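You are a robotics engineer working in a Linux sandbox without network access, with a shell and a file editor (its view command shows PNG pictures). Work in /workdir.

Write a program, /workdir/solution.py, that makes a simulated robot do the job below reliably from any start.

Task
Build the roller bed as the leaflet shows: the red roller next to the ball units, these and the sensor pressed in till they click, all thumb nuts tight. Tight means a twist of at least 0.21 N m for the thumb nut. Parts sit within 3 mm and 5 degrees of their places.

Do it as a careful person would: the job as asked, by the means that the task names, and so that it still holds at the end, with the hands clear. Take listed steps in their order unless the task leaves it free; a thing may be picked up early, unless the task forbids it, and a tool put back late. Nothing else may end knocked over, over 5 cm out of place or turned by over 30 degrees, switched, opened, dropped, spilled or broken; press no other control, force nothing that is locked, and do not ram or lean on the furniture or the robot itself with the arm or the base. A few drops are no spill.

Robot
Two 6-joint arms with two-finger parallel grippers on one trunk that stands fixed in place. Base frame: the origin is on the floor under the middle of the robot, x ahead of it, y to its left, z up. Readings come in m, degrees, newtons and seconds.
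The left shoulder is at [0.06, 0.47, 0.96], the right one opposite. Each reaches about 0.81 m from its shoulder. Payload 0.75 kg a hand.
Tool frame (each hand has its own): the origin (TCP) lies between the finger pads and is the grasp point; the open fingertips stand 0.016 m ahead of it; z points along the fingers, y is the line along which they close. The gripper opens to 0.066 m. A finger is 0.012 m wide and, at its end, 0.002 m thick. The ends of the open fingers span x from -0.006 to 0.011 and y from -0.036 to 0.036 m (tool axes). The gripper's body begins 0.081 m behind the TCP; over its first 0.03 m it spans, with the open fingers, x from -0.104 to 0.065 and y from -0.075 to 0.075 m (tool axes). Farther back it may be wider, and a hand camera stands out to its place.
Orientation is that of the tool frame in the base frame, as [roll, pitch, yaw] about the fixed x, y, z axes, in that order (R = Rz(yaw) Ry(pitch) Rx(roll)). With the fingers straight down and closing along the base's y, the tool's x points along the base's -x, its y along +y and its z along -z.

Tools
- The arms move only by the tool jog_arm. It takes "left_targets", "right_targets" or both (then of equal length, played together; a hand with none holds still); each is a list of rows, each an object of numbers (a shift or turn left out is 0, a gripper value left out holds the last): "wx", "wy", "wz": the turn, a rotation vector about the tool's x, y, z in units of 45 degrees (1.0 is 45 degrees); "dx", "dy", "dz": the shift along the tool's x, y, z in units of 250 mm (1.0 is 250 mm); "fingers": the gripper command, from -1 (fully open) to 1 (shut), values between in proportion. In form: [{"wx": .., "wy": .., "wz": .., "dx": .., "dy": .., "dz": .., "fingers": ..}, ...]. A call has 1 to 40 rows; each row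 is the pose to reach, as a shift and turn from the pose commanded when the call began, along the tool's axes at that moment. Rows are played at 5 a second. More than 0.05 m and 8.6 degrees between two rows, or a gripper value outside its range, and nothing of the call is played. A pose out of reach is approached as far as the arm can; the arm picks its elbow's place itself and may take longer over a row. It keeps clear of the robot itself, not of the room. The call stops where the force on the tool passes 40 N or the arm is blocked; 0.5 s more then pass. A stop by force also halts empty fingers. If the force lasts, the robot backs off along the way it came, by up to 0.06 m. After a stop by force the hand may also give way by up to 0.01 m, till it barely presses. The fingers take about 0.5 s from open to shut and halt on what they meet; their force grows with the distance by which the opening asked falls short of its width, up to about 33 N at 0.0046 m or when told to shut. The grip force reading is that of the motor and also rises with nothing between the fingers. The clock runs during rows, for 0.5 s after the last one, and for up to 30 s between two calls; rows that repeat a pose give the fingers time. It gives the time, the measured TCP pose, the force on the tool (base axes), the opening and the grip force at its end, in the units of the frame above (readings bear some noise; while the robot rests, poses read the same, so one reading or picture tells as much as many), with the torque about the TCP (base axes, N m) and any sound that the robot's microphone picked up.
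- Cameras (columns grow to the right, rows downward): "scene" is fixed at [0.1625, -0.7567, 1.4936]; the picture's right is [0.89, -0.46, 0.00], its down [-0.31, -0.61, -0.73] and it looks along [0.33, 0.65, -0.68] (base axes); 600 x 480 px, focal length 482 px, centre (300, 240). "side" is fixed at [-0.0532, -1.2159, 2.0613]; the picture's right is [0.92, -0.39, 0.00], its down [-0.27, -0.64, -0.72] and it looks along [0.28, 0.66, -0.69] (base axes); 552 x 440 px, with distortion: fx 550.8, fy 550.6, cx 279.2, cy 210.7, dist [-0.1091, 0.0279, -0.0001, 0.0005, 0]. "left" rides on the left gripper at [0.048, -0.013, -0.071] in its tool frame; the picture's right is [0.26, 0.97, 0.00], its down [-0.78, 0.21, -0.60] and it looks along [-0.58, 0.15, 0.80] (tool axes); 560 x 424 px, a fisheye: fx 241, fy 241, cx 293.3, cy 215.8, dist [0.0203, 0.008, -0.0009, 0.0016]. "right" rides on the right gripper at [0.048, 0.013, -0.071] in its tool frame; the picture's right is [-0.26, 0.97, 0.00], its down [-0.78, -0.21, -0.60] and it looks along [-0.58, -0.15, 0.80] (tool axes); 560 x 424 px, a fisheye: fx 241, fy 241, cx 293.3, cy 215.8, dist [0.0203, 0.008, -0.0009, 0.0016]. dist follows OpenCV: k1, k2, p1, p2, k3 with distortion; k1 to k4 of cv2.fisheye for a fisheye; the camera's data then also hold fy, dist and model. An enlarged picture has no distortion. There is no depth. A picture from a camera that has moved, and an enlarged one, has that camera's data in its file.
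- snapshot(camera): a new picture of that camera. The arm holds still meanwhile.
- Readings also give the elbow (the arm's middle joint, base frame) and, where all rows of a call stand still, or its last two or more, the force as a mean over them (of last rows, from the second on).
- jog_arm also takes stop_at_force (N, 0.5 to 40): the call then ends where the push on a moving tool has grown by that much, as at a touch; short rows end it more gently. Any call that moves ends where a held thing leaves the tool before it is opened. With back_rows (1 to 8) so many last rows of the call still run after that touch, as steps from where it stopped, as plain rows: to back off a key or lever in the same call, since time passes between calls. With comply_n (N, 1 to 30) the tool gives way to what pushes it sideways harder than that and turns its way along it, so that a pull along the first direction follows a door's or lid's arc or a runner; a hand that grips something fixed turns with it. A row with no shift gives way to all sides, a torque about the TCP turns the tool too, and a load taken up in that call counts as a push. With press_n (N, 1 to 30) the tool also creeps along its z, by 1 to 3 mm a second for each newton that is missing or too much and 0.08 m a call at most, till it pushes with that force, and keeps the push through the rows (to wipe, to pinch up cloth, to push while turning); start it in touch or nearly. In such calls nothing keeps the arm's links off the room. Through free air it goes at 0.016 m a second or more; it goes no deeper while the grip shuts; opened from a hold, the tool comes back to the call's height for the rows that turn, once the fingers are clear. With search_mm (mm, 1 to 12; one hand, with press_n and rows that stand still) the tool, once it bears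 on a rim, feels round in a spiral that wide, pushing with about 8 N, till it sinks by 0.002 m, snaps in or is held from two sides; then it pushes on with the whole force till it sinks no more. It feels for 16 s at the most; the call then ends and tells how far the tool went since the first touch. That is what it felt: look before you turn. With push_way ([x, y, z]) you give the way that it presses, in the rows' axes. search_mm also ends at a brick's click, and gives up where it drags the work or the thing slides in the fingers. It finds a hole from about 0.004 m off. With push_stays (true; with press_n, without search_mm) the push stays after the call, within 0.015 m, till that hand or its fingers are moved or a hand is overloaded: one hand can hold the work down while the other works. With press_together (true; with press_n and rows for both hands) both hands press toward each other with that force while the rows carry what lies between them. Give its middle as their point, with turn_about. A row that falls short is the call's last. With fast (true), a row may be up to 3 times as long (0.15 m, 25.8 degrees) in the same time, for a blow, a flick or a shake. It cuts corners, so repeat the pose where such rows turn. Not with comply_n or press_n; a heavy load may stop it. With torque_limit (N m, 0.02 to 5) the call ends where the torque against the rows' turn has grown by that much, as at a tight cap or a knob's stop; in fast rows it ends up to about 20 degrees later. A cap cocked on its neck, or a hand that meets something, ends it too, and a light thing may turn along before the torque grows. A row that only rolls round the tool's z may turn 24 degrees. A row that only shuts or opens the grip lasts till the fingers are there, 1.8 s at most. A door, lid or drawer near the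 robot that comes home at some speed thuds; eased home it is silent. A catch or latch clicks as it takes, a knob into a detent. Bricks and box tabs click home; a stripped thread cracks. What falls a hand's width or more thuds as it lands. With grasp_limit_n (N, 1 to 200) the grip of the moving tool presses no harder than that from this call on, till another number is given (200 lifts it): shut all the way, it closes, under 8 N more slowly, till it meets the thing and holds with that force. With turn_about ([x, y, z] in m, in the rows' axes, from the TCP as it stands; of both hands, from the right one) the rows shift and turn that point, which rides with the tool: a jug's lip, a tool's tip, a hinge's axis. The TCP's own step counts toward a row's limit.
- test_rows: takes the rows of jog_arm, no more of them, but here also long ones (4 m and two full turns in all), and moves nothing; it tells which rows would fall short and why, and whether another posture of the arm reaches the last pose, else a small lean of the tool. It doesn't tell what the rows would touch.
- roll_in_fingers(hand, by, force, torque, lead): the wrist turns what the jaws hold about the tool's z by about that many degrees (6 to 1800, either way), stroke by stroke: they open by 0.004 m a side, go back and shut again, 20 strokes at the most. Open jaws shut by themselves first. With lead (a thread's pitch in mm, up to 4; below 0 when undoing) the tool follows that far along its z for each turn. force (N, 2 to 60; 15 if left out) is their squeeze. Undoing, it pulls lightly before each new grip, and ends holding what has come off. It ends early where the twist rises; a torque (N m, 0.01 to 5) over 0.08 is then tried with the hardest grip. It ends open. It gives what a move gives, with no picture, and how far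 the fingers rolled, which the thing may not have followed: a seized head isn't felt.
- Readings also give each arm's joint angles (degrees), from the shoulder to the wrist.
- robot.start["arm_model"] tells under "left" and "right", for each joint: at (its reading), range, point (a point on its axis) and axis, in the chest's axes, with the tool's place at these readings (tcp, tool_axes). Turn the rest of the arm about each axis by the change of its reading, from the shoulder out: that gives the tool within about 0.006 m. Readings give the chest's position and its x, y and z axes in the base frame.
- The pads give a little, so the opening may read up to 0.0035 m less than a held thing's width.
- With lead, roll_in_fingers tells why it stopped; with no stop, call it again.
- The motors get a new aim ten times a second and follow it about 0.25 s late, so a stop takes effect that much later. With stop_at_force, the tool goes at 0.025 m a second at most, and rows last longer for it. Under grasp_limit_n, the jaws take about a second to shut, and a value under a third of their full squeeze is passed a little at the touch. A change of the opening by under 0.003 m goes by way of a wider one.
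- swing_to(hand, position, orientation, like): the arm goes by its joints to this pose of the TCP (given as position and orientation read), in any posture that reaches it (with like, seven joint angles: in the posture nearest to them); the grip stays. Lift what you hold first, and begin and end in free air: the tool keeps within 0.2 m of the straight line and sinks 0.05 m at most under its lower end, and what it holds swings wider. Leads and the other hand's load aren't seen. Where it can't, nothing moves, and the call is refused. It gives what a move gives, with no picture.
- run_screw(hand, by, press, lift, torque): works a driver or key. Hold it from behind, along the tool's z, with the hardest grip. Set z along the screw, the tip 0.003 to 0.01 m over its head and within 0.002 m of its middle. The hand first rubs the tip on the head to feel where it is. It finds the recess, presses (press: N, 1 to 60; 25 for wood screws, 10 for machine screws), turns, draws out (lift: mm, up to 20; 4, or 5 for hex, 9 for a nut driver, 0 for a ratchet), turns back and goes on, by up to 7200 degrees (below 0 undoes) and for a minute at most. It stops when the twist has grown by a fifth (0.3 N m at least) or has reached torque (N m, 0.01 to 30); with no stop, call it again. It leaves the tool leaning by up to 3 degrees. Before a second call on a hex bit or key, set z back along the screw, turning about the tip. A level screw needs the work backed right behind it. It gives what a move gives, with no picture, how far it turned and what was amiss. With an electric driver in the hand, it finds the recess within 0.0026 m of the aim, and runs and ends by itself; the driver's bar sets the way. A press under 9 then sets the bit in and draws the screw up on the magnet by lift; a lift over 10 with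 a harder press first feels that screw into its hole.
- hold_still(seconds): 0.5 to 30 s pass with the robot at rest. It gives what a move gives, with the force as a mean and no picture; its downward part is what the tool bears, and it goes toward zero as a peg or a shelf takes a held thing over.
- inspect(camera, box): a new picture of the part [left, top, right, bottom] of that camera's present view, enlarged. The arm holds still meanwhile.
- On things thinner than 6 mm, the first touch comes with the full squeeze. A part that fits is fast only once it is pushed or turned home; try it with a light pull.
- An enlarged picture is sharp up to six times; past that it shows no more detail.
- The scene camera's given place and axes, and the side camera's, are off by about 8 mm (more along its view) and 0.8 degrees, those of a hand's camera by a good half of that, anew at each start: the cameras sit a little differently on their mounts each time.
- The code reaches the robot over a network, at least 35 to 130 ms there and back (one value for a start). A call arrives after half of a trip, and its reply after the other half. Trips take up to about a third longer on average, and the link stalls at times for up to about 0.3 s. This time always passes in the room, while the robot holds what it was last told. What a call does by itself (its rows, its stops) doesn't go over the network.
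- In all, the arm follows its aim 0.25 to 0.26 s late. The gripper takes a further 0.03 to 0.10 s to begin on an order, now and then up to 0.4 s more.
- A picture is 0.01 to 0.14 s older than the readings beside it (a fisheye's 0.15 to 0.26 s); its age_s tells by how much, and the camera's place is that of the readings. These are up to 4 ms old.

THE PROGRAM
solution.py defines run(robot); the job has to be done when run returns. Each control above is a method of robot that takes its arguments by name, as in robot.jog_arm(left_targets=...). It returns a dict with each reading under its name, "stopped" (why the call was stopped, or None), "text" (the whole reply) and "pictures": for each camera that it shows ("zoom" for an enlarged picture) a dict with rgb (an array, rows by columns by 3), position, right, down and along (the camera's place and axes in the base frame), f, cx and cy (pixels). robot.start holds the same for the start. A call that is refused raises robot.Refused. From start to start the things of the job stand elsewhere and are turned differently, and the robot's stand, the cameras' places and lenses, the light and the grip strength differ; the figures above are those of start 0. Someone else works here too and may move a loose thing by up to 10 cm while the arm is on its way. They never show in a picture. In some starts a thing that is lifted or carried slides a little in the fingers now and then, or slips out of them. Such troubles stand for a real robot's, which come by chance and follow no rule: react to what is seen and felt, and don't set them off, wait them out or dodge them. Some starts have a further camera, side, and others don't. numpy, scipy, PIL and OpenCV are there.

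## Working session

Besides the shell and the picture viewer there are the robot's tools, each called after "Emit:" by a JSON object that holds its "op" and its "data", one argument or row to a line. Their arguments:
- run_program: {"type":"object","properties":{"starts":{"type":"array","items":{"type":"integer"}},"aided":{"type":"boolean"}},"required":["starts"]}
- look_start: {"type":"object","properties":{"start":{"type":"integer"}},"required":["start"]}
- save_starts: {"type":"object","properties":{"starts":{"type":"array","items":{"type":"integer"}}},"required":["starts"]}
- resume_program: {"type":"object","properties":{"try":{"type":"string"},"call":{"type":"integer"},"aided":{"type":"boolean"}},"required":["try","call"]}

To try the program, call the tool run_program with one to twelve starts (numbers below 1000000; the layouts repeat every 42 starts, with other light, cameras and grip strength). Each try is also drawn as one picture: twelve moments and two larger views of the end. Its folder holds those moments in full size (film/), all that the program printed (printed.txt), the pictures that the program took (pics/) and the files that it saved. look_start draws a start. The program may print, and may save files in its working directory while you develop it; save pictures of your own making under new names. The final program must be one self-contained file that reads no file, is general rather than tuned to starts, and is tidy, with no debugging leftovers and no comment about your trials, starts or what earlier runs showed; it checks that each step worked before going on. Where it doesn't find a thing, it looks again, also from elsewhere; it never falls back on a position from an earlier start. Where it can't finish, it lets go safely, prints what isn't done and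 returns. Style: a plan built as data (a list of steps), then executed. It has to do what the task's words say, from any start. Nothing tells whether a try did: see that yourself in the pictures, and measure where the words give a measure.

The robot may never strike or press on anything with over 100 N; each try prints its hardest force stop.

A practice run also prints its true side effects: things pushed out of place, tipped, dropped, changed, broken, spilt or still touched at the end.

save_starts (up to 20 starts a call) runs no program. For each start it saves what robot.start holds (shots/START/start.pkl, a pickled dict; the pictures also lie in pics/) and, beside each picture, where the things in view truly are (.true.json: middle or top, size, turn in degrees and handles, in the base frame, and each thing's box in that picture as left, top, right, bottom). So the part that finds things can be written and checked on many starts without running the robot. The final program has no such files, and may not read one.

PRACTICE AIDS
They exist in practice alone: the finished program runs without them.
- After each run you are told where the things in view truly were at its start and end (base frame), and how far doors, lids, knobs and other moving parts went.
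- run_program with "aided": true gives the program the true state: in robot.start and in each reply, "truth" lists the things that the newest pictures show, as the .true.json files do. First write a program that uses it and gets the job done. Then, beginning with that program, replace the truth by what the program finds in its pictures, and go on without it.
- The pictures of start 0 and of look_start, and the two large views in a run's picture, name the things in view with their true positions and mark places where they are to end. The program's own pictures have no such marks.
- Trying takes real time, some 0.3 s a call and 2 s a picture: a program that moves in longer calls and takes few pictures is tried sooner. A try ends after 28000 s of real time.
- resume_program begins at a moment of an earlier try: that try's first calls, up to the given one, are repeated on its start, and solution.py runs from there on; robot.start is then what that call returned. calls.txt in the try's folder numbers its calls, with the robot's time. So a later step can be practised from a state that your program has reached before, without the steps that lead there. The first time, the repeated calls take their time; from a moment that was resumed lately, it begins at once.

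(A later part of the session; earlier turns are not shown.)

```bash
cd /workdir && head -n 260 src/i_skills.py
```

```text
# ---------------------------------------------------------------- handling

RING = [(0, 0)] + [(r * np.cos(a), r * np.sin(a)) for r in (1.0, 2.0) for a in np.arange(7) * 2.69 + r]


def pushing(newtons):
    return np.array([0, 0, -newtons, 0, 0, 0.0])


def working_point(arm, thing):
    """The point of a thing, in its own axes, that this arm has to bring to its place."""
    return np.array([-arm.side * STUD_X * MM * (thing.kind is RAIL), 0, 0])


def jaws_level(in_hand):
    """The tool's pose in the axes of a round thing, spun so that the jaws close along the thing's y."""
    grip = inv(in_hand)
    return pose(turn=rot_z(np.pi / 2 - heading(grip[:, 1]))) @ grip


class Handler(Planner):
    """Picks things up, carries them, threads them in and lets them go."""

    def holds(self, arm):
        kind = self.held[arm][0].kind
        return -4.5 * MM < arm.opening - kind.width < (6.5 if kind is RAIL else 2.5) * MM

    def hold(self, arm, thing, T):
        thing.pose, self.held[arm] = T, (thing, inv(arm.tool) @ T)
        arm.tip, arm.load = apply(self.held[arm][1], working_point(arm, thing)), thing.kind.weight

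    def unhand(self, arm):
        if arm in self.held:
            thing, in_hand = self.held.pop(arm)
            thing.pose = arm.tool @ in_hand
        arm.tip, arm.load = PAD, 0.0

    def close_view(self, arm, thing, reach):
        at = apply(thing.pose, 0.9 * working_point(arm, thing) + thing.kind.middle)
        return arm.look(at, reach + (0.04 if thing.kind is RAIL else thing.kind.radius + 0.006))

    def close_look(self, arm, thing, reach, spread=None):
        """Fits a thing in an enlarged picture of what is near the hand."""
        view = self.close_view(arm, thing, reach)
        fit = self.refit(thing, view, reach, spread)
        dbg("close", arm.hand, thing.kind.name, "%.2f n %d" % (fit.score, fit.count), tw(thing.pose, fit.pose))
        keep(view, "close", items=[(NAMES[id(thing.kind)], fit.pose), ("FRAME", self.frame)])
        return fit

    def look_in_hand(self, arm, proof=0.12):
        """Notes how the thing now sits in the fingers. It is taken to have slid if that fits better by proof."""
        thing, in_hand = self.held[arm]
        kind, pads, jaws = thing.kind, apply(arm.tool, PAD), arm.tool[:3, 1]
        if not self.holds(arm):
            raise Trouble(f"the {kind.name} has left the fingers")
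        believed = thing.pose = arm.tool @ in_hand
        spread = firm = spread_of(2, 2, 5, 12) * ((1, 1, 1, 0.6, 0.1, 0.25) if kind is RAIL else 1)
        if kind in SMALL:
            firm = spread_of(2, 2, 1, 12 if kind is NUT and abs(believed[2, 2]) > 0.9 else 1)
        view = self.close_view(arm, thing, 0.008)
        fit = self.refit(thing, view, 3 * MM, firm)
        dbg("in hand", arm.hand, kind.name, "%.2f n %d" % (fit.score, fit.count), tw(believed, fit.pose))
        if fit.score < 0.85 - proof:
            turns = range(-60, 61, 10) if kind in SMALL else range(-15, 16, 5)
            poses = [shifted(turned_about(believed, pads, rot(jaws * a * DEG)), z * MM * UP)
                     for a in turns for z in (-10, -5, 0, 5)]
            slid = match(view, kind, poses, 0.012, spread, (), 6,
                         lambda fit: float(Thing(kind, fit.pose).distance([pads])[0] < 4 * MM))
            dbg("wider", "%.2f" % slid.score, tw(believed, slid.pose), "TAKEN" * bool(slid.score > fit.score + proof))
            if slid.score > fit.score + proof:
                fit = slid
        keep(view, "hand", items=[(NAMES[id(kind)], fit.pose), ("FRAME", self.frame)])
        if fit.score < 0.3:
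            raise Trouble(f"the {kind.name} is not to be made out in the fingers")
        self.hold(arm, thing, fit.pose)

    def grasp(self, thing, grips):
        """Shuts the fingers on a thing. grips: for each arm, the tool's pose and the opening."""
        kind, goals, seen = thing.kind, {}, {}
        for arm, (T, opening) in grips.items():
            self.travel(arm, backed(T, 0.035), opening, alone=len(grips) == 1)
        self.astray = thing
        for arm, (T, _) in grips.items():
            fit = self.close_look(arm, thing, 0.012)
            seen[arm] = squared(kind, fit.pose)
            core = apply(inv(thing.pose) @ T, PAD) * (1 if kind is RAIL else UP)
            shift = apply(seen[arm], core) - apply(thing.pose, core)
            if fit.score < (0.22 if kind is STEEL_ROLLER else 0.35) or norm(shift) > 0.012:
                raise self.missed(thing, "is not under the hand")
            turn = rot_between(thing.axis, Thing(kind, seen[arm]).axis)
            goals[arm] = shifted(turned_about(T, apply(T, PAD), turn), shift)
        for height, across, upward in ((0.018, 1.2 * MM, 4 * MM), (0, 0.9 * MM, 1.0 * MM)):
            stage = {arm: backed(T, height) for arm, T in goals.items()}
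            glide(stage, 0.03)
            settle(stage, across, upward, 4)
        dbg("at grip", *[arm.miss(T) / MM for arm, T in goals.items()])
        if any(norm(arm.miss(T)) > 5 * MM for arm, T in goals.items()):
            raise Trouble(f"the fingers do not get round the {kind.name}")
        set_fingers(grips, 0.0, 4)
        for arm, T in seen.items():
            jaws = arm.tool[:3, 1]
            self.hold(arm, thing, T if kind is RAIL else shifted(T, jaws * (jaws @ (arm.tool - T)[:3, 3])))
        dbg("shut", [arm.opening / MM for arm in grips])
        if not all(self.holds(arm) for arm in grips):
            raise self.missed(thing, "is not between the fingers")

    def pick(self, thing, grips):
        self.grasp(thing, grips)
        self.lift(grips, 0.012, 0.02)
        self.lift(grips, 0.028)
        for arm in grips:
            self.look_in_hand(arm)

    def lift(self, arms, height, speed=0.06):
        glide({arm: within_reach(arm, shifted(arm.tool, height * UP)) for arm in arms}, speed, rest=1)

    def let_go(self, openings):
        for arm in openings:
            self.unhand(arm)
        move({arm: [(arm.aim(arm.q), None)] + [(arm.aim(arm.q), opening)] * 4 for arm, opening in openings.items()})
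        glide({arm: within_reach(arm, backed(arm.tool, 0.035)) for arm in openings}, 0.03, rest=1)

    def aimed(self, arm, T, goal):
        """The tool pose near T that gives the held thing the goal's place and axis."""
        thing, in_hand = self.held[arm]
        axis = (T @ in_hand)[:3, 2]
        turn = rotvec(rot_between(axis, goal[:3, 2] * np.sign(axis @ goal[:3, 2])))
        T = nudged(T, np.r_[0, 0, 0, goal[:3, 0] * (turn @ goal[:3, 0]) if thing.kind is RAIL else turn])
        return shifted(T, apply(goal, working_point(arm, thing)) - apply(T, arm.tip))

    def thread_in(self, thing, tools, seat):
        """Lowers a held thing onto its seat. Where it catches, it is lifted, seen anew and tried a little aside."""
        def above(height, aside=0, arms=tools):
            return {arm: shifted(self.aimed(arm, tools[arm], self.frame @ seat.pose), height * UP + aside)
                    for arm in arms}

        def caught(height):
            return [arm for arm, T in above(height).items() if arm.miss(T)[2] < 0]

        for ledge in seat.ledges:
            passed = 5.5 * MM if thing.kind in ROLLERS else ledge - 3.2 * MM
            for k, (x, y) in enumerate(RING[:8] if thing.kind in PEGS else RING):
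                stuck = caught(passed)
                if not stuck:
                    break
                aside = self.frame[:3, :3] @ (x, y, 0) * MM * (1 if ledge == seat.ledges[0] else 0.6)
                if ledge == seat.ledges[0]:
                    glide(above(ledge + 4 * MM, 0, stuck), 0.04)
                    for arm in stuck:
                        self.sight_frame(arm)
                        self.look_in_hand(arm, 0.12 if k < 2 else 0.05)
                hover = above(ledge + 2.5 * MM, aside, stuck)
                glide(hover, 0.02)
                settle(hover, 0.45 * MM, 1.5 * MM, 13 if ledge == seat.ledges[0] else 2)
                dbg("hover", *[arm.miss(T) / MM for arm, T in hover.items()], true_of(self, thing))
                if any(norm(arm.miss(T)[:2]) > 5 * MM for arm, T in hover.items()):
                    raise Trouble(f"the {thing.kind.name} is held up")
                if k and thing.kind not in ROLLERS:
                    rub(above(ledge - 1.5 * MM, aside, stuck), pushing(3), k)
                    dbg("rubbed", *[arm.miss(T) / MM for arm, T in above(0).items()], *[arm.force for arm in tools])
                for push in (0, 3):
                    glide(above(max(passed - 5 * MM, 0), aside), 0.012, push=pushing(push))
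                    dbg("lowered" if not push else "pushed", *[arm.miss(T) / MM for arm, T in above(0).items()], *[arm.force for arm in tools])
                    if not caught(passed) or thing.kind in ROLLERS and caught(0.011):
                        break
            if caught(passed):
                raise Trouble(f"the {thing.kind.name} does not go in")
        glide(above(-0.5 * MM), 0.025, push=pushing(1))
        dbg("down", *[arm.miss(T) / MM for arm, T in above(0).items()], *[arm.force for arm in tools])

    def press(self, arm, T, forces):
        """Pushes harder and harder toward a pose till a click is heard."""
        for force in forces:
            if not arm.heard_click:
                play({arm: arm.along([arm.joints_for(T)], push=pushing(force), rest=3)[:-1]})
                dbg("press", force, arm.miss(T) / MM, arm.force)

    def place(self, arm, seat):
        """Takes the held round thing to a seat and leaves it there."""
        thing, in_hand = self.held[arm]
        goal = shifted(self.frame @ seat.pose, 1.5 * MM * UP)
        cost, T, opening = self.best_of(arm, spun(thing.kind, goal, jaws_level(in_hand), True), thing)
        if cost == np.inf:
            raise Trouble(f"the {thing.kind.name} sits badly in the fingers")
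        self.travel(arm, within_reach(arm, shifted(T, (max(seat.ledges, default=0) + 0.02) * UP)))
        arm.heard_click = False
        if seat.ledges:
            self.thread_in(thing, {arm: T}, seat)
        else:
            self.look_in_hand(arm)
            glide({arm: self.aimed(arm, T, shifted(goal, -4.5 * MM * UP))}, 0.02)
            dbg("set down", arm.miss(self.aimed(arm, T, self.frame @ seat.pose)) / MM, arm.force)
        if seat.ledges and thing.kind in PEGS:
            self.press(arm, self.aimed(arm, T, self.frame @ seat.pose), (6, 11, 16, 21))
            if arm.heard_click:
                self.build_in(thing, seat)
            else:
                self.look_in_hand(arm, 0.05)
                if thing.pose[2, 2] < np.cos(8 * DEG) or norm((thing.pose - goal)[:3, 3]) > 6 * MM:
                    raise Trouble(f"the {thing.kind.name} has missed its hole")
        self.let_go({arm: opening})

    def build_in(self, thing, seat):
        thing.pose, thing.built_in, seat.holder, self.astray = self.frame @ seat.pose, True, thing, None

    def bring(self, thing, goals):
        """Takes a round thing to one of these seats, setting it down and gripping it anew where it has to."""
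        for legs in range(6):
            arm, T, opening, seat = self.next_leg(thing, goals, legs)
            self.pick(thing, {arm: (T, opening)})
            self.place(arm, seat)
            if seat in goals:
                return
            self.study(thing)
        raise Trouble(f"the {thing.kind.name} cannot be turned the right way")

    def put_down(self):
        """Lays down what is held, just as it is held: on a free part of the bench, a rail just beside the wall."""
        arms = list(self.held)
        arm, thing = arms[0], self.held[arms[0]][0]
        _, y, z = apply(inv(self.frame) @ arm.tool, arm.tip) / MM
        with contextlib.suppress(Trouble):
            if thing.kind is not RAIL:
                self.lift(arms, 0.02)
                self.travel(arm, self.over_free_spot(arm))
            elif z > STUD_TOP and 50 < abs(y) < 110:
                aside = self.frame[:3, 1] * (np.sign(y) * (35 if abs(y) < 85 else 120) - y) * MM
                glide({arm: within_reach(arm, shifted(arm.tool, aside)) for arm in arms}, 0.03)
        goals = {}
        for arm in arms:
            skin = apply(arm.tool @ self.held[arm][1], thing.kind.skin)
            near = skin[np.linalg.norm(skin - arm.tool[:3, 3], axis=1) < 0.09]
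            points = np.vstack([near, apply(arm.tool, hand_points(round(arm.opening / MM))[0])])
            drop = next(d for d in np.arange(0, 1, MM) if self.gaps(points - d * UP).min() < MM)
            goals[arm] = within_reach(arm, shifted(arm.tool, -drop * UP))
        glide(goals, 0.03)

    def free_hands(self):
        """After a mishap: lays down what is still held, opens the fingers and draws the hands up."""
        for arm in list(self.held):
            if not self.holds(arm):
                self.unhand(arm)
        if self.held:
            with contextlib.suppress(Trouble):
                self.put_down()
        low = [arm for arm in self.arms if arm in self.held or arm.tool[2, 3] < BENCH + 0.12]
        if low:
            self.let_go({arm: min(arm.opening + 0.009, FULL_OPENING) for arm in low})


# ---------------------------------------------------------------- building

THREAD_PITCH = 1.0 * MM
SNUG_TORQUE, FIRM_TORQUE, TIGHT_TORQUE = 0.15, 0.33, 0.25     # N m; the last is enough where the grip slips sooner
SLOW_STROKE = 67.5                                            # degrees; the jaws pass a flat between two lobes


class Fitter(Handler):
```

```bash
cd /workdir && tail -n +261 src/i_skills.py
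```

```text
    """The skills that the leaflet's steps call for."""

    def sits(self, thing, seat, slack=3 * MM):
        """Looks, from more sides if need be, whether a thing is on its seat."""
        kind = thing.kind
        for aside in (0, 45, -45):
            middle = apply(self.frame @ seat.pose, kind.middle)
            arm = self.arm_at_hand(middle)
            self.face(arm, middle, 0.17 + 1.1 * kind.radius, aside, 35, 0, 20)
            self.sight_frame(arm)
            view, goal = arm.look(middle, kind.radius + 0.02), self.frame @ seat.pose
            spread = spread_of(2, 2, 2, 20 if kind is NUT else 2)
            fit = match(view, kind, [goal, thing.pose], 1.5 * MM, spread, self.screens(thing))
            askew = np.arccos(min(1, abs(Thing(kind, fit.pose).axis @ Thing(kind, goal).axis)))
            dbg("seated?", kind.name, "%.2f" % fit.score, (inv(self.frame) @ fit.pose - seat.pose)[:3, 3] / MM, "%.1f" % (askew / DEG))
            keep(view, "seated", items=[(NAMES[id(kind)], fit.pose)])
            if fit.score > 0.4 and norm((fit.pose - goal)[:3, 3]) < slack and askew < min(5 * DEG, 4 * MM / kind.radius):
                return True
        return False

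    def confirm(self, thing, seat):
        if not self.sits(thing, seat):
            raise Trouble(f"the {thing.kind.name} does not sit right")
        self.build_in(thing, seat)

    def begun(self, kind, seat):
        """The small part that stands on a seat without being fast yet, if there is one."""
        goal = self.frame @ seat.pose
        return next((t for t in self.loose(kind) if norm((t.pose - goal)[:2, 3]) < 6 * MM and t.pose[2, 2] > 0.97), None)

    def on_bed(self, thing):
        own = apply(inv(self.frame) @ thing.pose, thing.kind.skin) / MM
        return bool(thing.kind.width) and np.any((np.abs(own[:, 0]) < 160) & (np.abs(own[:, 1]) < 78))

    def choose(self, kind, seat):
        """Picks the part for a seat, takes whatever else lies loose on the frame off it, and studies the part."""
        if not self.loose(kind):
            self.survey(self.frame[:3, 3])
        if not self.loose(kind):
            raise Trouble(f"no {kind.name} is to be found")
        goal = (self.frame @ seat.pose)[:3, 3]
        thing = min(self.loose(kind), key=lambda t: t.tries - (99 if kind is RAIL else 3) * self.on_bed(t)
                    + (t.middle[0] if kind is RAIL else norm(t.middle - goal)))
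        thing.tries += 1
        for other in self.loose():
            if other is not thing and other.kind is not RAIL and self.on_bed(other):
                self.study(other)
                if self.on_bed(other):
                    self.bring(other, self.stations(other))
        self.study(thing)
        return thing

    def fit_peg(self, kind, seat):
        peg = self.begun(kind, seat)
        if peg is None or peg.tries % 3 == 2 or not self.sits(peg, seat, 6 * MM):
            peg = self.choose(kind, seat)
            self.bring(peg, [seat])
            if not peg.built_in and not self.sits(peg, seat, 6 * MM):
                raise Trouble(f"the {kind.name} is not in its hole")
        if not peg.built_in:
            peg.tries += 1
            self.press_from_above(peg, seat)

    def press_from_above(self, peg, seat):
        """Presses a peg home with the fingertips on its top."""
        self.astray, opening = peg, 6 * MM
        top, arm = apply(self.frame @ seat.pose, peg.kind.high * UP), self.right
        turns = [leaning(azimuth * DEG, lean * DEG) for azimuth in range(0, 360, 10) for lean in range(0, 31, 5)]
        poses = np.array([pinch(top - turn[:, 2] * 2.5 * MM, turn) for turn in turns])
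        T = poses[np.argmin(self.effort(arm, poses) + [9 * (self.hand_room(P, opening) < -3 * MM) for P in poses])]
        self.travel(arm, shifted(T, 0.04 * UP), opening)
        glide({arm: shifted(T, 8 * MM * UP)}, 0.03)
        settle({arm: shifted(T, 8 * MM * UP)})
        arm.heard_click = False
        glide({arm: T}, 0.012)
        self.press(arm, T, (6, 12, 18, 24))
        if arm.heard_click:
            self.build_in(peg, seat)
        self.let_go({arm: opening})
        if not peg.built_in:
            raise Trouble(f"the {peg.kind.name} does not click")

    def fit_roller(self, kind, seat):
        roller = self.choose(kind, seat)
        self.bring(roller, [seat])
        self.confirm(roller, seat)

    def fit_rail(self, kind, seat):
        rail = self.choose(kind, seat)
        for ease in (self.slide_clear, self.lay_on_rollers, self.slide_clear):
            cost, _ = self.rail_grips(rail, [self.lengthwise(rail), self.frame @ seat.pose])
            if cost < 14 or self.on_bed(rail):
                break
            if ease(rail, self.frame @ seat.pose, cost):
                self.study(rail)
        self.carry_rail(rail, seat)
        self.confirm(rail, seat)

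    def lengthwise(self, rail):
        """The rail's pose, told so that its x runs along the frame's."""
        if rail.axis @ self.frame[:3, 0] < 0:
            rail.pose = rail.pose @ pose(turn=rot_z(np.pi))
        return rail.pose

    def carry_rail(self, rail, seat):
        """Takes a rail to a seat with both hands. One that is on its studs already is not lifted off them."""
        def tools(T):
            return {arm: T @ grip for arm, (grip, _) in grips.items()}

        start, goal = self.lengthwise(rail), self.frame @ seat.pose
        cost, grips = self.rail_grips(rail, [start, goal])
        if cost == np.inf:
            raise Trouble("there is no room to grip the rail")
        holes = [working_point(arm, rail) for arm in self.arms]
        hands = {arm: (start @ grip, opening) for arm, (grip, opening) in grips.items()}
        if np.abs(apply(start, holes) - apply(goal, holes))[:, :2].max() < 4 * MM:
            self.grasp(rail, hands)
        else:
            self.pick(rail, hands)
            height = max(self.on_frame(0, 0, STUD_TOP + 14)[2], rail.pose[2, 3])
            for T in (start, goal):
                glide(tools(pose(np.r_[T[:2, 3], height], rot_z(heading(T[:, 0])))), 0.07)
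        if seat.ledges:
            self.thread_in(rail, tools(goal), seat)
        else:
            glide({arm: shifted(self.aimed(arm, T, goal), -2 * MM * UP) for arm, T in tools(goal).items()}, 0.02)
        self.let_go({arm: opening + 4 * MM for arm, (_, opening) in grips.items()})

    def lay_on_rollers(self, rail, seated, cost_now):
        """Lays a rail across the rollers if the hands can take it on better from there. Tells whether it did."""
        stopover = Seat((0, 10, AXLE_HEIGHT + 16))
        if any(self.rail_grips(rail, [self.frame @ stopover.pose, T])[0] >= cost_now - 4 for T in (rail.pose, seated)):
            return False
        self.carry_rail(rail, stopover)
        return True

    def slide_clear(self, rail, seated, cost_now):
        """Slides a rail with one hand to where two can grip it better. Tells whether there was such a place."""
        along, across = (inv(self.frame) @ rail.pose)[:2, 3]
        places = []
        for y, x in itertools.product((0.135, 0.15, 0.18, 0.21), (0, along, -0.05, 0.05)):
            goal = self.frame @ pose((x, np.sign(across) * y, 0))
            way = twist_between(rail.pose, goal)
            swept = np.vstack([apply(nudged(rail.pose, way * k), RAIL.skin) for k in (0.4, 0.7, 1)])
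            if self.gaps(swept + 5 * MM * UP, [rail]).min() > 2 * MM:
                poses = [goal @ pose((0, off * MM, 0)) for off in (-5, 5)] + [seated]
                cost = self.rail_grips(rail, poses)[0] * 2 / 3 + 8 * norm(way[:3])
                places += [(cost, goal)] * bool(cost < cost_now - 4)
        for _, goal in sorted(places, key=lambda place: place[0])[:4]:
            grips = {arm: self.rail_grip(arm, rail, [rail.pose, goal], (0, -12, 12, -20, 20)) for arm in self.arms}
            arm, (cost, grip, opening) = min(grips.items(), key=lambda item: item[1][0])
            if cost < np.inf:
                dbg("slide", (inv(self.frame) @ rail.pose)[:2, 3] / MM, (inv(self.frame) @ goal)[:2, 3] / MM)
                self.grasp(rail, {arm: (rail.pose @ grip, opening)})
                glide({arm: goal @ grip}, 0.03)
                self.let_go({arm: opening})
                return True
        return False

    def fit_nut(self, kind, seat):
        nut = self.begun(kind, seat)
        if nut is None:
            nut = self.choose(kind, seat)
            self.bring(nut, [Seat(seat.pose[:3, 3] / MM + THREAD * UP, None, [STUD_TOP - NUT_SEAT - THREAD])])
        self.tighten(nut, seat)
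        self.confirm(nut, seat)

    def tighten(self, nut, seat):
        """Runs a nut down its stud in long strokes, then in slow ones till the torque is there."""
        def tool(spin, sunk=0.0):
            return pose(nut.pose[:3, 3] - sunk * UP, rot_z(spin * DEG)) @ grip

        def spin_now():
            middle = (first + last) / 2
            return middle + wrap(heading((arm.tool @ inv(grip))[:, 0]) / DEG - middle, 360)

        def arc(end, pace, pitch=0.0):
            spins = np.linspace(spin_now(), end, 2 + int(abs(end - spin_now()) / pace))
            return [arm.joints_for(tool(spin, (spins[0] - spin) / 360 * pitch)) for spin in spins[1:]]

        def look():
            fit = self.close_look(arm, nut, 3 * MM, spread_of(2, 3, 2, 20))
            if fit.score < 0.4 or norm((fit.pose - self.frame @ seat.pose)[:2, 3]) > 5 * MM:
                self.astray = nut
                raise Trouble("the nut is not on its stud")
            nut.pose = pose(fit.pose[:3, 3], rot_z(heading(fit.pose[:, 0])))
            return heading(fit.pose[:, 0]) / DEG

        self.astray, opening = None, NUT.width + 12 * MM
        arm, grip, last, first = self.strokes(nut, self.frame @ seat.pose)
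        nut.pose = pose(np.r_[(self.frame @ seat.pose)[:2, 3], nut.pose[2, 3]])
        self.travel(arm, backed(tool(last), 0.03), opening)
        look()
        glide({arm: tool(last)}, 0.03)
        phase, turned, slow, stops, slips = look(), 0.0, 0, 0, 0
        for _ in range(200):
            start = min(last + SLOW_STROKE, first) if slow else first
            move({arm: arm.along(arc(start, 15), opening, rest=2)}, fast=True)
            settle({arm: tool(start)}, 1.0 * MM, 1.5 * MM, 4 if slow else 2)
            set_fingers([arm], 0.0)
            high = (nut.pose - self.frame @ seat.pose)[2, 3] > 4.5 * MM
            path = arm.along(arc(last, 2.5 if slow else 8, THREAD_PITCH), 0.0, pushing(3 * high), rest=2)
            limit = SNUG_TORQUE if not slow else TIGHT_TORQUE if slips > 2 else FIRM_TORQUE
            reason = play({arm: path[:-1]}, torque_limit=limit) or ""
            stopped = "torque" in reason or "twist" in reason
            turn = start - spin_now()
            dbg("stroke %.0f of %.0f" % (turn, start - last), limit, stopped, arm.miss(tool(spin_now())) / MM, arm.force, arm.torque, "%.1f" % (arm.opening / MM), arm.reply[arm.hand + "_grasp_force"])
            set_fingers([arm], opening)
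            arm.anchor()
            before, phase = phase, look()
            slipped = abs(wrap(before - turn - phase, 360 / LOBES)) > 10
            dbg("nut", "%.1f" % wrap(before - turn - phase, 45), (inv(self.frame) @ nut.pose - seat.pose)[:3, 3] / MM, true_of(self, nut))
            stops = stops + 1 if slow and stopped else stops * slipped
            slips += bool(slow and slipped and not stopped)
            slow, turned = 4 if stopped or slipped else max(slow - 1, 0), turned + turn
            if stops == 2:
                return self.let_go({arm: opening})
            if turned > 360 * (THREAD + 5) or slips > 10:
                break
        raise Trouble("the nut does not come tight")

    def recover(self, places):
        """After a mishap: frees the hands, seeks what went astray and makes sure of the rollers."""
        self.free_hands()
        thing, self.astray = self.astray, None
        if thing in self.loose():
            self.seek(thing)
        if thing and thing.kind not in SMALL and not any(t.kind is RAIL and t.built_in for t in self.things):
            for kind, seat in places:
                if kind in ROLLERS:
                    self.check_slot(kind, seat)

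    def check_slot(self, kind, seat):
        """Notes whether a roller has been knocked out of its slots, or has fallen into them."""
        if seat.holder and not self.sits(seat.holder, seat):
            seat.holder.built_in, seat.holder = False, None
        elif not seat.holder:
            for roller in self.loose(kind):
                if norm((roller.pose - self.frame @ seat.pose)[:3, 3]) < 0.012 and self.sits(roller, seat):
                    self.build_in(roller, seat)
```

```bash
cd /workdir && cat src/g_sight.py
```

```text
# ---------------------------------------------------------------- finding things

# What lies about, in the order in which it is sought, with its length, width and surround on the chart (mm).
STOCK = {RAIL: (330, 20, 8), RED_ROLLER: (118, 30, 10), STEEL_ROLLER: (116, 20, 12), BOARD: (210, 140, 14),
         REST: (245, 130, 14), NUT: (20, 20, 10), SENSOR: (20, 20, 10), BALL_UNIT: (20, 20, 10)}


def speckle(patch):
    """How much a patch of colours changes in all directions at once, as where round steel mirrors the room."""
    down, right = np.gradient(patch, axis=(0, 1))
    a, b, c = (cv2.blur(product.sum(2), (3, 3)) for product in (down * down, down * right, right * right))
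    return np.sqrt(np.maximum((a + c) / 2 - np.hypot((a - c) / 2, b), 0))


class Chart:
    """The bench from above, pieced together from views, without what the leaflet hides."""

    PIXEL = 2 * MM

    def __init__(self, views, frame, leaflet):
        x, y = np.meshgrid(np.arange(-0.246, 0.32, self.PIXEL), np.arange(-0.634, 0.635, self.PIXEL))
        self.points = frame[:3, 3] + np.stack([x, y, 0 * x + 0.016], -1)
        self.tints, self.light = np.full(x.shape, GREEN), np.ones(x.shape, np.float32)
        self.sights, self.speckle, best = 0 * self.points + UP, np.zeros(x.shape), np.zeros(x.shape)
        wedge = [(x, y, z) for x, z in ((-0.008, 0), (0.115, 0.28), (0.21, 0.28), (0.21, 0)) for y in (-0.222, 0.222)]
        for view in views:
            view.blank(apply(leaflet.pose, wedge))
            pixels, sights = view.project(self.points), unit(view.position - self.points)
            steep = view.shows(pixels) * sights[..., 2]
            better, best = steep > np.maximum(best, 0.55), np.maximum(best, steep)
            self.sights[better] = sights[better]
            light = cv2.GaussianBlur(view.rgb[..., 1], (0, 0), 1)
            bench = light[view.tints == GREEN]
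            self.tints[better] = sample(view.tints, pixels, cv2.INTER_NEAREST)[better]
            self.light[better] = sample(light, pixels)[better] / (np.median(bench) if len(bench) > 5000 else 130)
            self.speckle[better] = speckle(sample(view.smooth(1.2), pixels))[better]
        self.seen = best > 0.55

    def evidence(self, kind):
        """How much each pixel looks like that kind of thing."""
        plain = (self.tints == kind.colour).astype(np.float32)
        if kind in (BOARD, REST):
            return (plain * (self.light < 0.7) + (self.tints != GREEN)) / 2
        if kind is RAIL:
            return plain * (self.light > 0.85)
        if kind.colour != GREY:
            return cv2.morphologyEx(plain, cv2.MORPH_CLOSE, np.ones((7, 7)))
        return cv2.morphologyEx(plain, cv2.MORPH_OPEN, np.ones((2, 2))) * (0.3 + np.clip(self.light - 0.5, 0, 1))

    def marks(self, kind, yaws):
        """For each heading, how much each pixel looks like the middle of such a thing."""
        length, width, rim = np.array(STOCK[kind]) * MM / self.PIXEL
        u, v = np.meshgrid(*[np.arange(-int(kind.radius / self.PIXEL) - 12, int(kind.radius / self.PIXEL) + 13)] * 2)
        if kind is BALL_UNIT:
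            disc, glints = np.hypot(u, v) < 0.56 * width, self.speckle * np.isin(self.tints, (GREY, GREEN))
            return [1 / cv2.filter2D(15 / (glints + 1), -1, disc / disc.sum())]
        evidence, marks = self.evidence(kind).astype(np.float32), []
        for yaw in yaws:
            c, s = np.cos(yaw), np.sin(yaw)
            beyond = np.maximum(np.abs(u * c + v * s) - length / 2, np.abs(v * c - u * s) - width / 2)
            inside, around = beyond <= 0, (beyond > 1) & (beyond <= 1 + rim)
            marks.append(cv2.filter2D(evidence, -1, inside / inside.sum() - around / around.sum()))
        return marks

    def guesses(self, kind):
        """Place, line of sight, heading and mark of each spot where such a thing may lie, the likeliest first."""
        yaws = np.arange(0, 180, 180 if kind in SMALL else 2 if kind is RAIL else 5) * DEG
        marks = self.marks(kind, yaws)
        best, turn = np.max(marks, 0), np.argmax(marks, 0)
        peaks = np.argwhere((best > 0.12) & self.seen & (best >= cv2.dilate(best, np.ones((11, 11)))))
        peaks = sorted(map(tuple, peaks), key=lambda at: -best[at])
        return [(self.points[at], self.sights[at], yaws[turn[at]], best[at]) for at in peaks]


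def laid(kind, turn, place):
    """The pose of a thing that is turned so and rests on that place."""
    middle = turn @ kind.middle
    return pose(place - (middle[0], middle[1], (kind.skin @ turn[2]).min()), turn)


def ways_to_lie(kind, yaw, propped):
    if kind in SMALL:
        return [rot_z(azimuth) @ rot_y(tilt) @ rot_z(phase * DEG) for tilt in np.arange(0, 181, 22.5) * DEG
                for azimuth in np.linspace(0, 2 * np.pi, max(1, round(16 * np.sin(tilt))), endpoint=False)
                for phase in ((0, 22.5) if kind is NUT else (0,))]
    slopes = np.arange(-3, 4) * 0.01 / kind.radius if propped else [0]
    return [rot_z(yaw + (more + half) * DEG) @ rot_y(np.pi / 2 * (kind in ROLLERS) + slope) for slope in slopes
            for more in (-3, -1.5, 0, 1.5, 3) for half in ((0, 180) if kind is BOARD else (0,))]


def on_ray(point, sight, height):
    return point + sight * (height - point[2]) / sight[2]


def likeness(view, kind, T):
    """How well the colours in the picture suit such a thing in that pose (0 to 1)."""
    painted, eye = np.zeros_like(view.usable), apply(inv(T), view.position)[2]
    for k, solid in sorted(enumerate(kind.solids), key=lambda s: -abs(eye - np.clip(eye, *np.sort(s[1][:, 2])[[0, -1]]))):
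        view.paint(painted, apply(T, solid), 1 if k else 2)
    rim = 1 + 2 * int(0.1 * np.sqrt(np.count_nonzero(painted))) * (kind.colour != GREY)
    rows, columns = np.nonzero(cv2.dilate(painted, np.ones((rim, rim))) * view.usable)
    if len(rows) < 30:
        return 0.0
    has, should = view.tints[rows, columns] == kind.colour, painted[rows, columns] == 2
    if kind.colour == GREY:
        return min(1.0, has.mean() / 0.4)
    return (has & should).sum() / max((has | should).sum(), 1)


def gleam(view, kind, T):
    """How well the picture shows a steel roller's streaks of light or a ball unit's glints in that pose (0 to 1)."""
    middle = apply(T, kind.middle)
    if kind is STEEL_ROLLER:
        view, facing = view.at_scale(middle, 3.5), heading(apply(inv(T), view.position))
        z, a = np.meshgrid(np.linspace(-55, 55, 56), facing + np.linspace(-65, 65, 11) * DEG)
        pixels = view.project(apply(T, np.stack([16 * np.cos(a), 16 * np.sin(a), z], -1) * MM))
        patch = sample(view.smooth(0.8), pixels)[:, view.shows(pixels).all(0), 0]
        if patch.shape[1] < 15:
            return 0.0
        across, along = np.median(np.abs(np.diff(patch, axis=0))), np.abs(np.diff(patch, 2, axis=1)).mean()
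        return float(np.interp(across / (along + 1e-3), (1.8, 3.5), (0, 1)))
    if kind is BALL_UNIT:
        view = view.at_scale(middle, 1.5)
        square = middle + grid(0.012, 0.012, 0.0015) @ rot_between(UP, unit(view.position - middle)).T
        glints = speckle(sample(view.smooth(0.8), view.project(square).reshape(17, 17, 2))).ravel()
        return min(1.0, np.percentile(glints[np.linalg.norm(square - middle, axis=1) < 0.011], 30) / 6)
    return 1.0


def match(view, kind, poses, reach, spread, others=(), tries=3, credit=lambda fit: 1.0):
    """The best fit of a thing in a view, from poses that may be so far off."""
    middle = apply(poses[0], kind.middle)
    coarse, fine = view.at_scale(middle, 2.0 if kind in SMALL else 1.0), view.at_scale(middle, 3.5)
    fits = []
    for T in search_edges(coarse, kind.shape, poses, grid(reach, reach, 1.5 * MM), 2)[:tries]:
        fit = fit_edges([coarse], kind.shape, T, spread, (4, 3, 2, 2), others)
        if fine is not coarse:
            fit = fit_edges([fine], kind.shape, T, spread, (4, 3, 2), others, fit.pose)
        fit.edges, fit.colours, fit.credit = fit.score, likeness(fine, kind, fit.pose), credit(fit)  # dev
        fit.score *= likeness(fine, kind, fit.pose) * min(1.0, fit.count / 40) * credit(fit)
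        fits.append(fit)
    return max(fits, key=lambda fit: fit.score)


def without_edges_of(others, view, point):
    """A copy of a view in which the edges of known things near a point do not count."""
    rest, scale = copy.copy(view), view.focal[0] / ((point - view.position) @ view.pose[:3, 2])
    rest.usable, rest._reduced = view.usable.copy(), {}
    for shape, T in others:
        _, pixels, normals = visible_edges(view, shape, T)
        along = normals[:, ::-1] * [1, -1] * shape.spacing * scale / 2
        cv2.polylines(rest.usable, np.int32(np.stack([pixels - along, pixels + along], 1) + 0.5), False, 0,
                      round(3 * MM * scale))
    return rest


def spread_of(shift, height, tilt, yaw=None):
    return np.r_[shift * MM, shift * MM, height * MM, np.array([tilt, tilt, yaw or tilt]) * DEG]


def loose_spread(kind):
    return spread_of(4, 3, 12) if kind in SMALL else spread_of(6, 3, 4 if kind in ROLLERS else 0.7, 3)


def squared(kind, T):
    """The pose, set quite upright, upside down or on its side where it nearly is."""
    axis = T[:3, 2]
    if abs(axis[2]) > np.cos((11 if kind in SMALL else 2.5) * DEG):
        axis = UP * np.sign(axis[2])
    elif kind in SMALL and abs(axis[2]) < np.sin(7 * DEG):
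        axis = level(axis)
    return turned_about(T, apply(T, kind.middle), rot_between(T[:3, 2], axis))


def shown(view, thing):
    """The share of a thing that lies within a picture."""
    return view.shows(view.project(apply(thing.pose, thing.kind.skin))).mean()


def best_views(views, thing):
    views = [view for view in views if shown(view, thing) > 0.4]
    return sorted(views, key=lambda view: -shown(view, thing) - unit(view.position - thing.middle)[2])[:2]


class Lookout(Cell):
    """Keeps track of where the loose things are."""

    def __init__(self, robot):
        super().__init__(robot)
        self.leaflet = self.astray = None
        self.sought_in_vain, self.surveys = [], 0

    def loose(self, kind=None):
        return [t for t in self.standing() if t.kind in STOCK and kind in (None, t.kind) and not t.built_in]

    def lacking(self, kind):
        return kind.count - sum(thing.kind is kind for thing in self.things)

    def misses_at(self, kind, point):
        return sum(k is kind and norm((p - point)[:2]) < 0.025 for k, p in self.sought_in_vain)

    def may_hide_a_part(self, point):
        """Whether a part that is still missing was last known to be near a point."""
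        return any(self.lacking(kind) and norm(place - point) < 2 * kind.radius for kind, place in self.sought_in_vain)

    def missed(self, thing, complaint):
        """Notes that a thing was not where it was sought, and gives the trouble to be raised."""
        self.astray = thing
        self.sought_in_vain.append((thing.kind, thing.middle))
        return Trouble(f"the {thing.kind.name} {complaint}")

    def find_leaflet(self):
        guess = self.frame[:3, 3] + (0.17, 0, 0)
        poses = [pose(guess, rot_z(a * DEG)) for a in range(-28, 29, 4)]
        for arm, aside, least in ((self.left, 20, 0.75), (self.right, -20, 0.7), (self.right, 0, 0.6), (self.left, 0, 0.55)):
            self.face(arm, guess + (0.03, arm.side * 0.05, 0.08), 0.45, aside, 55, 0, 25)
            view = self.sight_frame(arm)
            fit = max((fit_edges([view], LEAFLET.shape, T, spread_of(20, 1, 0.2, 6), (8, 6, 4, 3, 2))
                       for T in search_edges(view, LEAFLET.shape, poses, grid(0.12, 0.24, 0.008))[:4]),
                      key=lambda fit: fit.score)
            dbg("leaflet", fit.score, fit.count, fit.pose[:3, 3])
            if fit.score > least and fit.count > 70:
                self.leaflet = Thing(LEAFLET, fit.pose)
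                self.things = [t for t in self.things if t.kind is not LEAFLET] + [self.leaflet]
                return
        raise Trouble("the leaflet is not to be seen")

    def ground(self, point):
        """The height at which something would come to lie there."""
        column = np.array([(point[0], point[1], BENCH + z * MM) for z in range(62)])
        filled = np.arange(62) == 0
        for thing in self.standing():
            if not thing.kind.width:
                filled |= thing.distance(column, MM) < 0.6 * MM
        return column[filled, 2].max()

    def levels(self, kind, point):
        """The levels that such a thing may rest on near a point."""
        heights = [self.ground(point + step) for step in grid(0.012, 0.012, 0.012)] if kind.width else [BENCH]
        on_rails = {BENCH + RAIL_HEIGHT * MM for rail in self.loose(RAIL) if kind in SMALL + ROLLERS
                    and rail.distance([np.r_[point[:2], BENCH]], 0.1)[0] < 0.4 * kind.radius}
        return sorted({min(heights), max(heights)} | on_rails)

    def may_be_propped(self, kind, point):
        """Whether a part near that point may have fallen onto the frame."""
        beyond = np.abs(apply(inv(self.frame), point)[:2]) - FRAME.high[:2]
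        return self.surveys > 1 and kind.width > 0 and beyond.max() < 0.01 + kind.radius / 2

    def ways_at(self, kind, point, sight, yaw, propped):
        """The poses that a thing may have whose middle is near a line of sight."""
        heights = self.levels(kind, point)
        poses = [laid(kind, turn, np.r_[point[:2], z]) for turn in ways_to_lie(kind, yaw, propped)
                 for z in heights + [BENCH + z * MM for z in (22, 38, 54) if propped]]
        if kind in PEGS and heights[-1] > BENCH:
            poses.append(pose(np.r_[point[:2], heights[-1] - STEM * MM]))
        middles = [apply(T, kind.middle) for T in poses]
        return [shifted(T, on_ray(point, sight, middle[2]) - middle + along * T[:3, 2])
                for T, middle in zip(poses, middles) for along in ((0, -0.014, 0.014) if kind in ROLLERS else (0,))]

    def rested(self, kind, T, view):
        """A pose seen in a view, slid along the line of sight onto the level that it is near."""
        T = squared(kind, T)
        middle, foot = apply(T, kind.middle), apply(T, kind.skin)[:, 2].min()
        heights = self.levels(kind, middle)
        if kind in PEGS and heights[-1] > BENCH + STEM * MM and T[2, 2] > 0.99:
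            heights.append(heights[-1] - STEM * MM)
        rise, sight = min((z - foot for z in heights), key=abs), view.position - middle
        return shifted(T, sight * rise / sight[2]) if abs(rise) < 9 * MM else T

    def find_parts(self):
        while self.surveys < 3 and any(self.lacking(kind) for kind in STOCK):
            self.survey()

    def survey(self, near=None):
        """Looks the bench over, from a given place outward, till no part is missing; each time from other sides."""
        places = [self.frame[:3, 3] + (x, y, 0.01) for k, y in enumerate((0.55, 0.33, 0.11, -0.11, -0.33, -0.55))
                  for x in (-0.17, 0.02, 0.2)[::(-1) ** k]]
        batches, views = [places], []
        if near is not None:
            order = sorted(range(len(places)), key=lambda k: norm(places[k] - near))
            batches = [[near]] + [[places[k] for k in sorted(part)] for part in (order[:4], order[4:])]
        aside, slant = ((0, 8), (40, 16), (-40, 16))[self.surveys % 3]
        self.surveys += 1
        for batch, least in zip(batches, (0.5, 0.45, 0.34)[-len(batches):]):
            for place in batch:
                arm = self.nearer_arm(place)
                with contextlib.suppress(Trouble):
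                    self.face(arm, place, 0.41, aside, slant, 0, 27)
                    views.append(arm.look(place, 0.175))
                    keep(views[-1], "tile", frame=self.frame, leaflet=self.leaflet.pose)
            if near is None:
                self.refine_leaflet(views)
            self.take_stock(views, least)
            if not any(self.lacking(kind) for kind in STOCK):
                break

    def refine_leaflet(self, views):
        coarse = [view.at_scale(view.on_plane(view.centre, BENCH), 0.6) for view in views]
        fit = fit_edges(coarse, LEAFLET.shape, self.leaflet.pose, spread_of(10, 0.5, 0.1, 3), (8, 6, 4, 3, 2))
        dbg("leaflet refined", fit.score, fit.count, tw(self.leaflet.pose, fit.pose))
        if fit.score > 0.5:
            self.leaflet.pose = fit.pose

    def take_stock(self, views, least):
        """Brings the list of things up to date as far as these views reach."""
        chart = Chart(views, self.frame, self.leaflet)
        for thing in self.loose():
            showing = [view for view in best_views(views, thing) if shown(view, thing) > 0.9]
            if showing and all(self.refit(thing, view).score < 0.4 for view in showing):
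                dbg("stock drops", thing.kind.name, thing.middle)
                self.things.remove(thing)
        for kind in filter(self.lacking, STOCK):
            found, tried = [], collections.Counter()
            for point, sight, yaw, mark in chart.guesses(kind):
                turn = rot_z(yaw) @ rot_y(np.pi / 2 * (kind in ROLLERS))
                rough = Thing(kind, pose(point - turn @ kind.middle, turn))
                doubt = self.doubt(rough, sight)
                tried[doubt] += 1
                if doubt == np.inf or tried[doubt] > self.lacking(kind) + 6 \
                        or sum(score > 0.6 for _, score, _, _ in found) >= self.lacking(kind) + 1:
                    continue
                fits = [(self.recognise(rough, sight, view, 0.009), view) for view in best_views(views, rough)]
                for fit, view in sorted(fits, key=lambda item: item[0].score)[-1:]:
                    thing = Thing(kind, self.rested(kind, fit.pose, view))
                    misses = self.misses_at(kind, thing.middle)
                    score = fit.score - 0.25 * (kind not in SMALL + ROLLERS) - doubt - 0.1 * misses * (least > 0.4)
                    found.append((score + 0.4 * min(mark, 1) - 0.15 * misses, score, thing, view))
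            for _, score, thing, view in sorted(found, key=lambda item: -item[0]):
                sight = unit(view.position - thing.middle)
                if self.lacking(kind) and score > least and self.doubt(thing, sight) < np.inf:
                    self.things.append(thing)
                    dbg("stock", kind.name, "%.2f" % score, thing.middle * 1000, thing.pose[2, 2].round(2))

    def doubt(self, thing, sight):
        """How much the known things speak against a thing being what is seen along that line."""
        kind, point = thing.kind, thing.middle
        ray = on_ray(point, sight, BENCH + np.arange(15, 76, 6)[:, None] * MM)
        if any(t.kind is kind and t.distance(ray).min() < 2 * MM for t in self.standing()):
            return np.inf
        rivals = [t for t in self.standing() if t.kind in (FRAME, LEAFLET) or bool(t.kind.width) == bool(kind.width)]
        rivals = [t for t in rivals if t.distance(ray[:5]).min() < (8 if kind.colour == GREY else 2) * MM
                  and (t.kind is not RAIL or kind not in SMALL and abs(t.axis @ thing.axis) > 0.97)]
        if self.may_be_propped(kind, point) and all(t.kind is FRAME or t.built_in for t in rivals):
            return 0.08 * bool(rivals and kind.colour == GREY)
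        return np.inf if rivals else 0.0

    def recognise(self, thing, sight, view, reach):
        """Fits a loose thing that lies somehow near a line of sight through its supposed middle."""
        def credit(fit):
            """A thing near the frame has to be in plain view and to rest on something, not in it."""
            if not propped:
                return gleam(view, kind, fit.pose)
            skin, slide = apply(fit.pose, kind.skin), unit(view.position - thing.middle)
            gap = min(abs(self.gaps(skin + slide * s * MM, [thing]).min()) for s in range(-9, 13, 3))
            share = fit.count / len(kind.shape.points) / (0.4 if kind in SMALL else 0.65)
            return gleam(view, kind, fit.pose) * np.exp(-(gap / (6 * MM)) ** 2) * min(1.0, share)

        kind, others, propped = thing.kind, self.screens(thing), self.may_be_propped(thing.kind, thing.middle)
        yaw, rest = heading(thing.axis), without_edges_of(others, view, thing.middle)
        poses = self.ways_at(kind, thing.middle, sight, yaw, False) + [thing.pose] * (thing in self.things)
        fit = match(rest if kind is BALL_UNIT else view, kind, poses, reach, loose_spread(kind), others, 8, credit)
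        if propped and fit.score < 0.85:
            poses = self.ways_at(kind, thing.middle, sight, yaw, True)
            rival = match(rest, kind, poses, reach, loose_spread(kind), others, 12, credit)
            return rival if rival.score > fit.score + 0.05 else fit
        return fit

    def refit(self, thing, view, reach=0.012, spread=None):
        """Fits a thing near where it is believed to be."""
        if spread is None:
            spread = spread_of(4, 2, 3) if thing.kind in SMALL else spread_of(4, 2, 1, 2)
        phases = (0, 15, 30) if thing.kind is NUT else (0,)
        poses = [thing.pose @ pose(turn=rot_z(phase * DEG)) for phase in phases]
        return match(view, thing.kind, poses, reach, spread, self.screens(thing), 2)

    def glance(self, arm, at, but=None):
        """Checks that the things round a place have not been moved."""
        view = self.sight_frame(arm) if Thing(FRAME, self.frame).distance([at], 0.1)[0] < 0.1 else arm.look()
        for thing in self.loose():
            kind = thing.kind
            if thing is not but and norm(thing.middle - view.position) < 0.3 + kind.radius / 2 \
                    and shown(view, thing) > 0.9 - 2 * kind.radius:
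                fit = self.refit(thing, view)
                if fit.score < 0.4:
                    fit = self.refit(thing, arm.look(thing.middle, kind.radius + 0.03), 0.015, loose_spread(kind))
                if fit.score < 0.3 and self.misses_at(kind, thing.middle) < 2:
                    keep(view, "glance", items=[(NAMES[id(kind)], thing.pose)])
                    raise self.missed(thing, "has been moved")
                if fit.score > 0.5 and thing.distance([at], 0.1)[0] < 0.1:
                    thing.pose = self.rested(kind, fit.pose, view)

    def study(self, thing):
        """Looks closely at a loose thing, from more sides if need be, to tell just how it lies."""
        kind, arm, misses = thing.kind, self.nearer_arm(thing.middle), self.misses_at(thing.kind, thing.middle)
        views, likely, score = [], [], 0
        sides = [(40, 32), (-45, 32), (0, 15)] if kind in SMALL else [(10, 15), (50, 32), (-45, 32)]
        for aside, slant in np.roll(sides, misses, axis=0):
            self.face(arm, thing.middle, 0.17 + 1.2 * kind.radius, arm.side * aside, slant, 0, 20)
            views.append(arm.look(thing.middle, kind.radius + 0.025))
            fit = self.recognise(thing, UP, views[-1], 0.015)
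            dbg("study", kind.name, "%.2f %.2f %.2f" % (fit.edges, fit.colours, fit.credit), tw(thing.pose, fit.pose)[:3], fit.pose[:3, 2])
            keep(views[-1], "study", items=[(NAMES[id(kind)], fit.pose)])
            likely.append(fit.pose)
            T, score = fit.pose, fit.score
            if len(views) > 1:
                score, T = max((self.judge(thing, rival, views) for rival in likely), key=lambda item: item[0])
            if score < 0.15 or score > 0.6 and (kind not in SMALL or abs(T[2, 2]) > 0.99 or len(views) > 1):
                break
        if score < 0.45 - 0.04 * min(misses, 3):
            raise self.missed(thing, "is not where it was")
        thing.pose = self.rested(kind, T, views[-1])
        self.glance(arm, thing.middle, thing)

    def judge(self, thing, T, views):
        """How well a pose of a thing suits the better two views, and the pose with their mean turn."""
        fits = [match(view, thing.kind, [T], 0.009, spread_of(4, 2, 5, 12), self.screens(thing)) for view in views]
        second, first = sorted(fits, key=lambda fit: fit.score)[-2:]
        turn = rot_between(first.pose[:3, 2], unit(first.pose[:3, 2] + second.pose[:3, 2]))
        return (first.score + second.score) / 2, turned_about(first.pose, apply(first.pose, thing.kind.middle), turn)

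    def seek(self, thing):
        """Finds a thing anew that is no longer known to be where it was."""
        self.things.remove(thing)
        self.survey(np.r_[thing.middle[:2], BENCH + 0.01])
        for found in self.loose(thing.kind):
            if norm(found.middle - thing.middle) < 0.02:
                found.tries = thing.tries
```

```bash
cd /workdir && ./lg 023 21 | grep -n -E "STEP|TROUBLE|STOPPED|rail grip|slide|at grip" | sed -n '/far guide/,$p' | cut -c1-170 | head -70
```

```text
212:[349 686 113] STEP put on the far guide rail
214:[353 695 113] rail grip left (155, 0, 20, 0, 0, 0) 3.2
215:[353 695 113] rail grip right (125, 0, 0, 0, 0, 0) 1.8
216:[353 695 113] rail grip left (155, 0, 20, 0, 0, 0) 3.2
217:[353 695 113] rail grip right (125, 0, 0, 0, 0, 0) 1.8
220:[363 714 113] at grip [-0.66 -0.27 0.9] [-0.37 0.24 0.39]
235:[396 764 114] STEP put on the near guide rail
238:[399 766 115] rail grip left (105, 0, 0, 0, 0, 0) 2.2
239:[399 766 115] rail grip right (125, 0, 0, 0, 0, 0) 1.5
240:[399 766 116] rail grip left (105, 0, 0, 0, 0, 0) 2.2
241:[399 766 116] rail grip right (125, 0, 0, 0, 0, 0) 1.5
242:[401 777 116] TROUBLE the right arm did not get to where it was sent
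243:[403 781 116] STEP put on the near guide rail
246:[408 790 117] rail grip left (105, 0, 0, 0, 0, 0) 2.2
247:[408 790 117] rail grip right (125, 0, 0, 0, 0, 0) 1.5
248:[408 790 118] rail grip left (105, 0, 0, 0, 0, 0) 2.2
249:[408 790 118] rail grip right (125, 0, 0, 0, 0, 0) 1.5
252:[422 816 118] at grip [-4.49 -0.61 -3.43] [1.06 3.47 1.14]
253:[422 816 118] TROUBLE the fingers do not get round the guide rail
255:[427 830 139] STEP put on the near guide rail
258:[430 854 140] rail grip left (105, 0, 0, 0, 0, 0) 2.2
259:[430 854 140] rail grip right (125, 0, 0, 0, 0, 0) 1.5
260:[430 854 140] rail grip left (105, 0, 0, 0, 0, 0) 2.2
261:[430 854 141] rail grip right (125, 0, 0, 0, 0, 0) 1.5
262:[432 864 141] TROUBLE the right arm did not get to where it was sent
263:[434 868 141] STEP put on the near guide rail
266:[439 877 142] rail grip left (105, 0, 0, 0, 0, 0) 2.2
267:[439 877 142] rail grip right (125, 0, 0, 0, 0, 0) 1.5
268:[439 877 142] rail grip left (105, 0, 0, 0, 0, 0) 2.2
269:[439 877 142] rail grip right (125, 0, 0, 0, 0, 0) 1.5
270:[441 888 142] TROUBLE the right arm did not get to where it was sent
271:[443 892 142] STEP put on the near guide rail
274:[448 901 144] rail grip left (105, 0, 0, 0, 0, 0) 2.2
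275:[448 901 144] rail grip right (125, 0, 0, 0, 0, 0) 1.5
276:[448 901 144] rail grip left (105, 0, 0, 0, 0, 0) 2.2
277:[448 901 144] rail grip right (125, 0, 0, 0, 0, 0) 1.5
278:[450 912 144] TROUBLE the right arm did not get to where it was sent
279:[452 916 144] STEP put on the near guide rail
282:[457 925 146] rail grip left (105, 0, 0, 0, 0, 0) 2.2
283:[457 925 146] rail grip right (125, 0, 0, 0, 0, 0) 1.5
284:[457 925 146] rail grip left (105, 0, 0, 0, 0, 0) 2.2
285:[457 925 146] rail grip right (125, 0, 0, 0, 0, 0) 1.5
288:[471 951 146] at grip [-4.73 -3.22 -1.79] [-0.35 2.07 0.24]
289:[471 951 146] TROUBLE the fingers do not get round the guide rail
291:[476 964 172] STEP put on the near guide rail
294:[479 993 174] rail grip left (105, 0, 0, 0, 0, 0) 2.3
295:[479 993 174] rail grip right (125, 0, 0, 0, 0, 0) 1.5
296:[479 993 174] rail grip left (105, 0, 0, 0, 0, 0) 2.3
297:[479 993 174] rail grip right (125, 0, 0, 0, 0, 0) 1.5
298:[481 1004 174] TROUBLE the right arm did not get to where it was sent
299:[483 1008 174] STEP put on the near guide rail
302:[488 1017 176] rail grip left (105, 0, 0, 0, 0, 0) 2.4
303:[488 1017 176] rail grip right (125, 0, 0, 0, 0, 0) 1.5
304:[488 1017 176] rail grip left (105, 0, 0, 0, 0, 0) 2.4
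305:[488 1017 177] rail grip right (125, 0, 0, 0, 0, 0) 1.5
306:[490 1028 177] TROUBLE the right arm did not get to where it was sent
307:[492 1032 177] STEP put on the near guide rail
310:[497 1041 178] rail grip left (105, 0, 0, 0, 0, 0) 2.3
311:[497 1041 178] rail grip right (125, 0, 0, 0, 0, 0) 1.5
312:[497 1041 178] rail grip left (105, 0, 0, 0, 0, 0) 2.3
313:[497 1041 178] rail grip right (125, 0, 0, 0, 0, 0) 1.5
314:[499 1052 178] TROUBLE the right arm did not get to where it was sent
315:[501 1056 178] STEP put on the near guide rail
318:[506 1065 180] rail grip left (105, 0, 0, 0, 0, 0) 2.4
319:[506 1065 180] rail grip right (125, 0, 0, 0, 0, 0) 1.5
320:[506 1065 181] rail grip left (105, 0, 0, 0, 0, 0) 2.4
321:[506 1065 181] rail grip right (125, 0, 0, 0, 0, 0) 1.5
324:[520 1092 181] at grip [-4.62 -1.18 -2.69] [-0.06 3.83 0.85]
325:[520 1092 181] TROUBLE the fingers do not get round the guide rail
```

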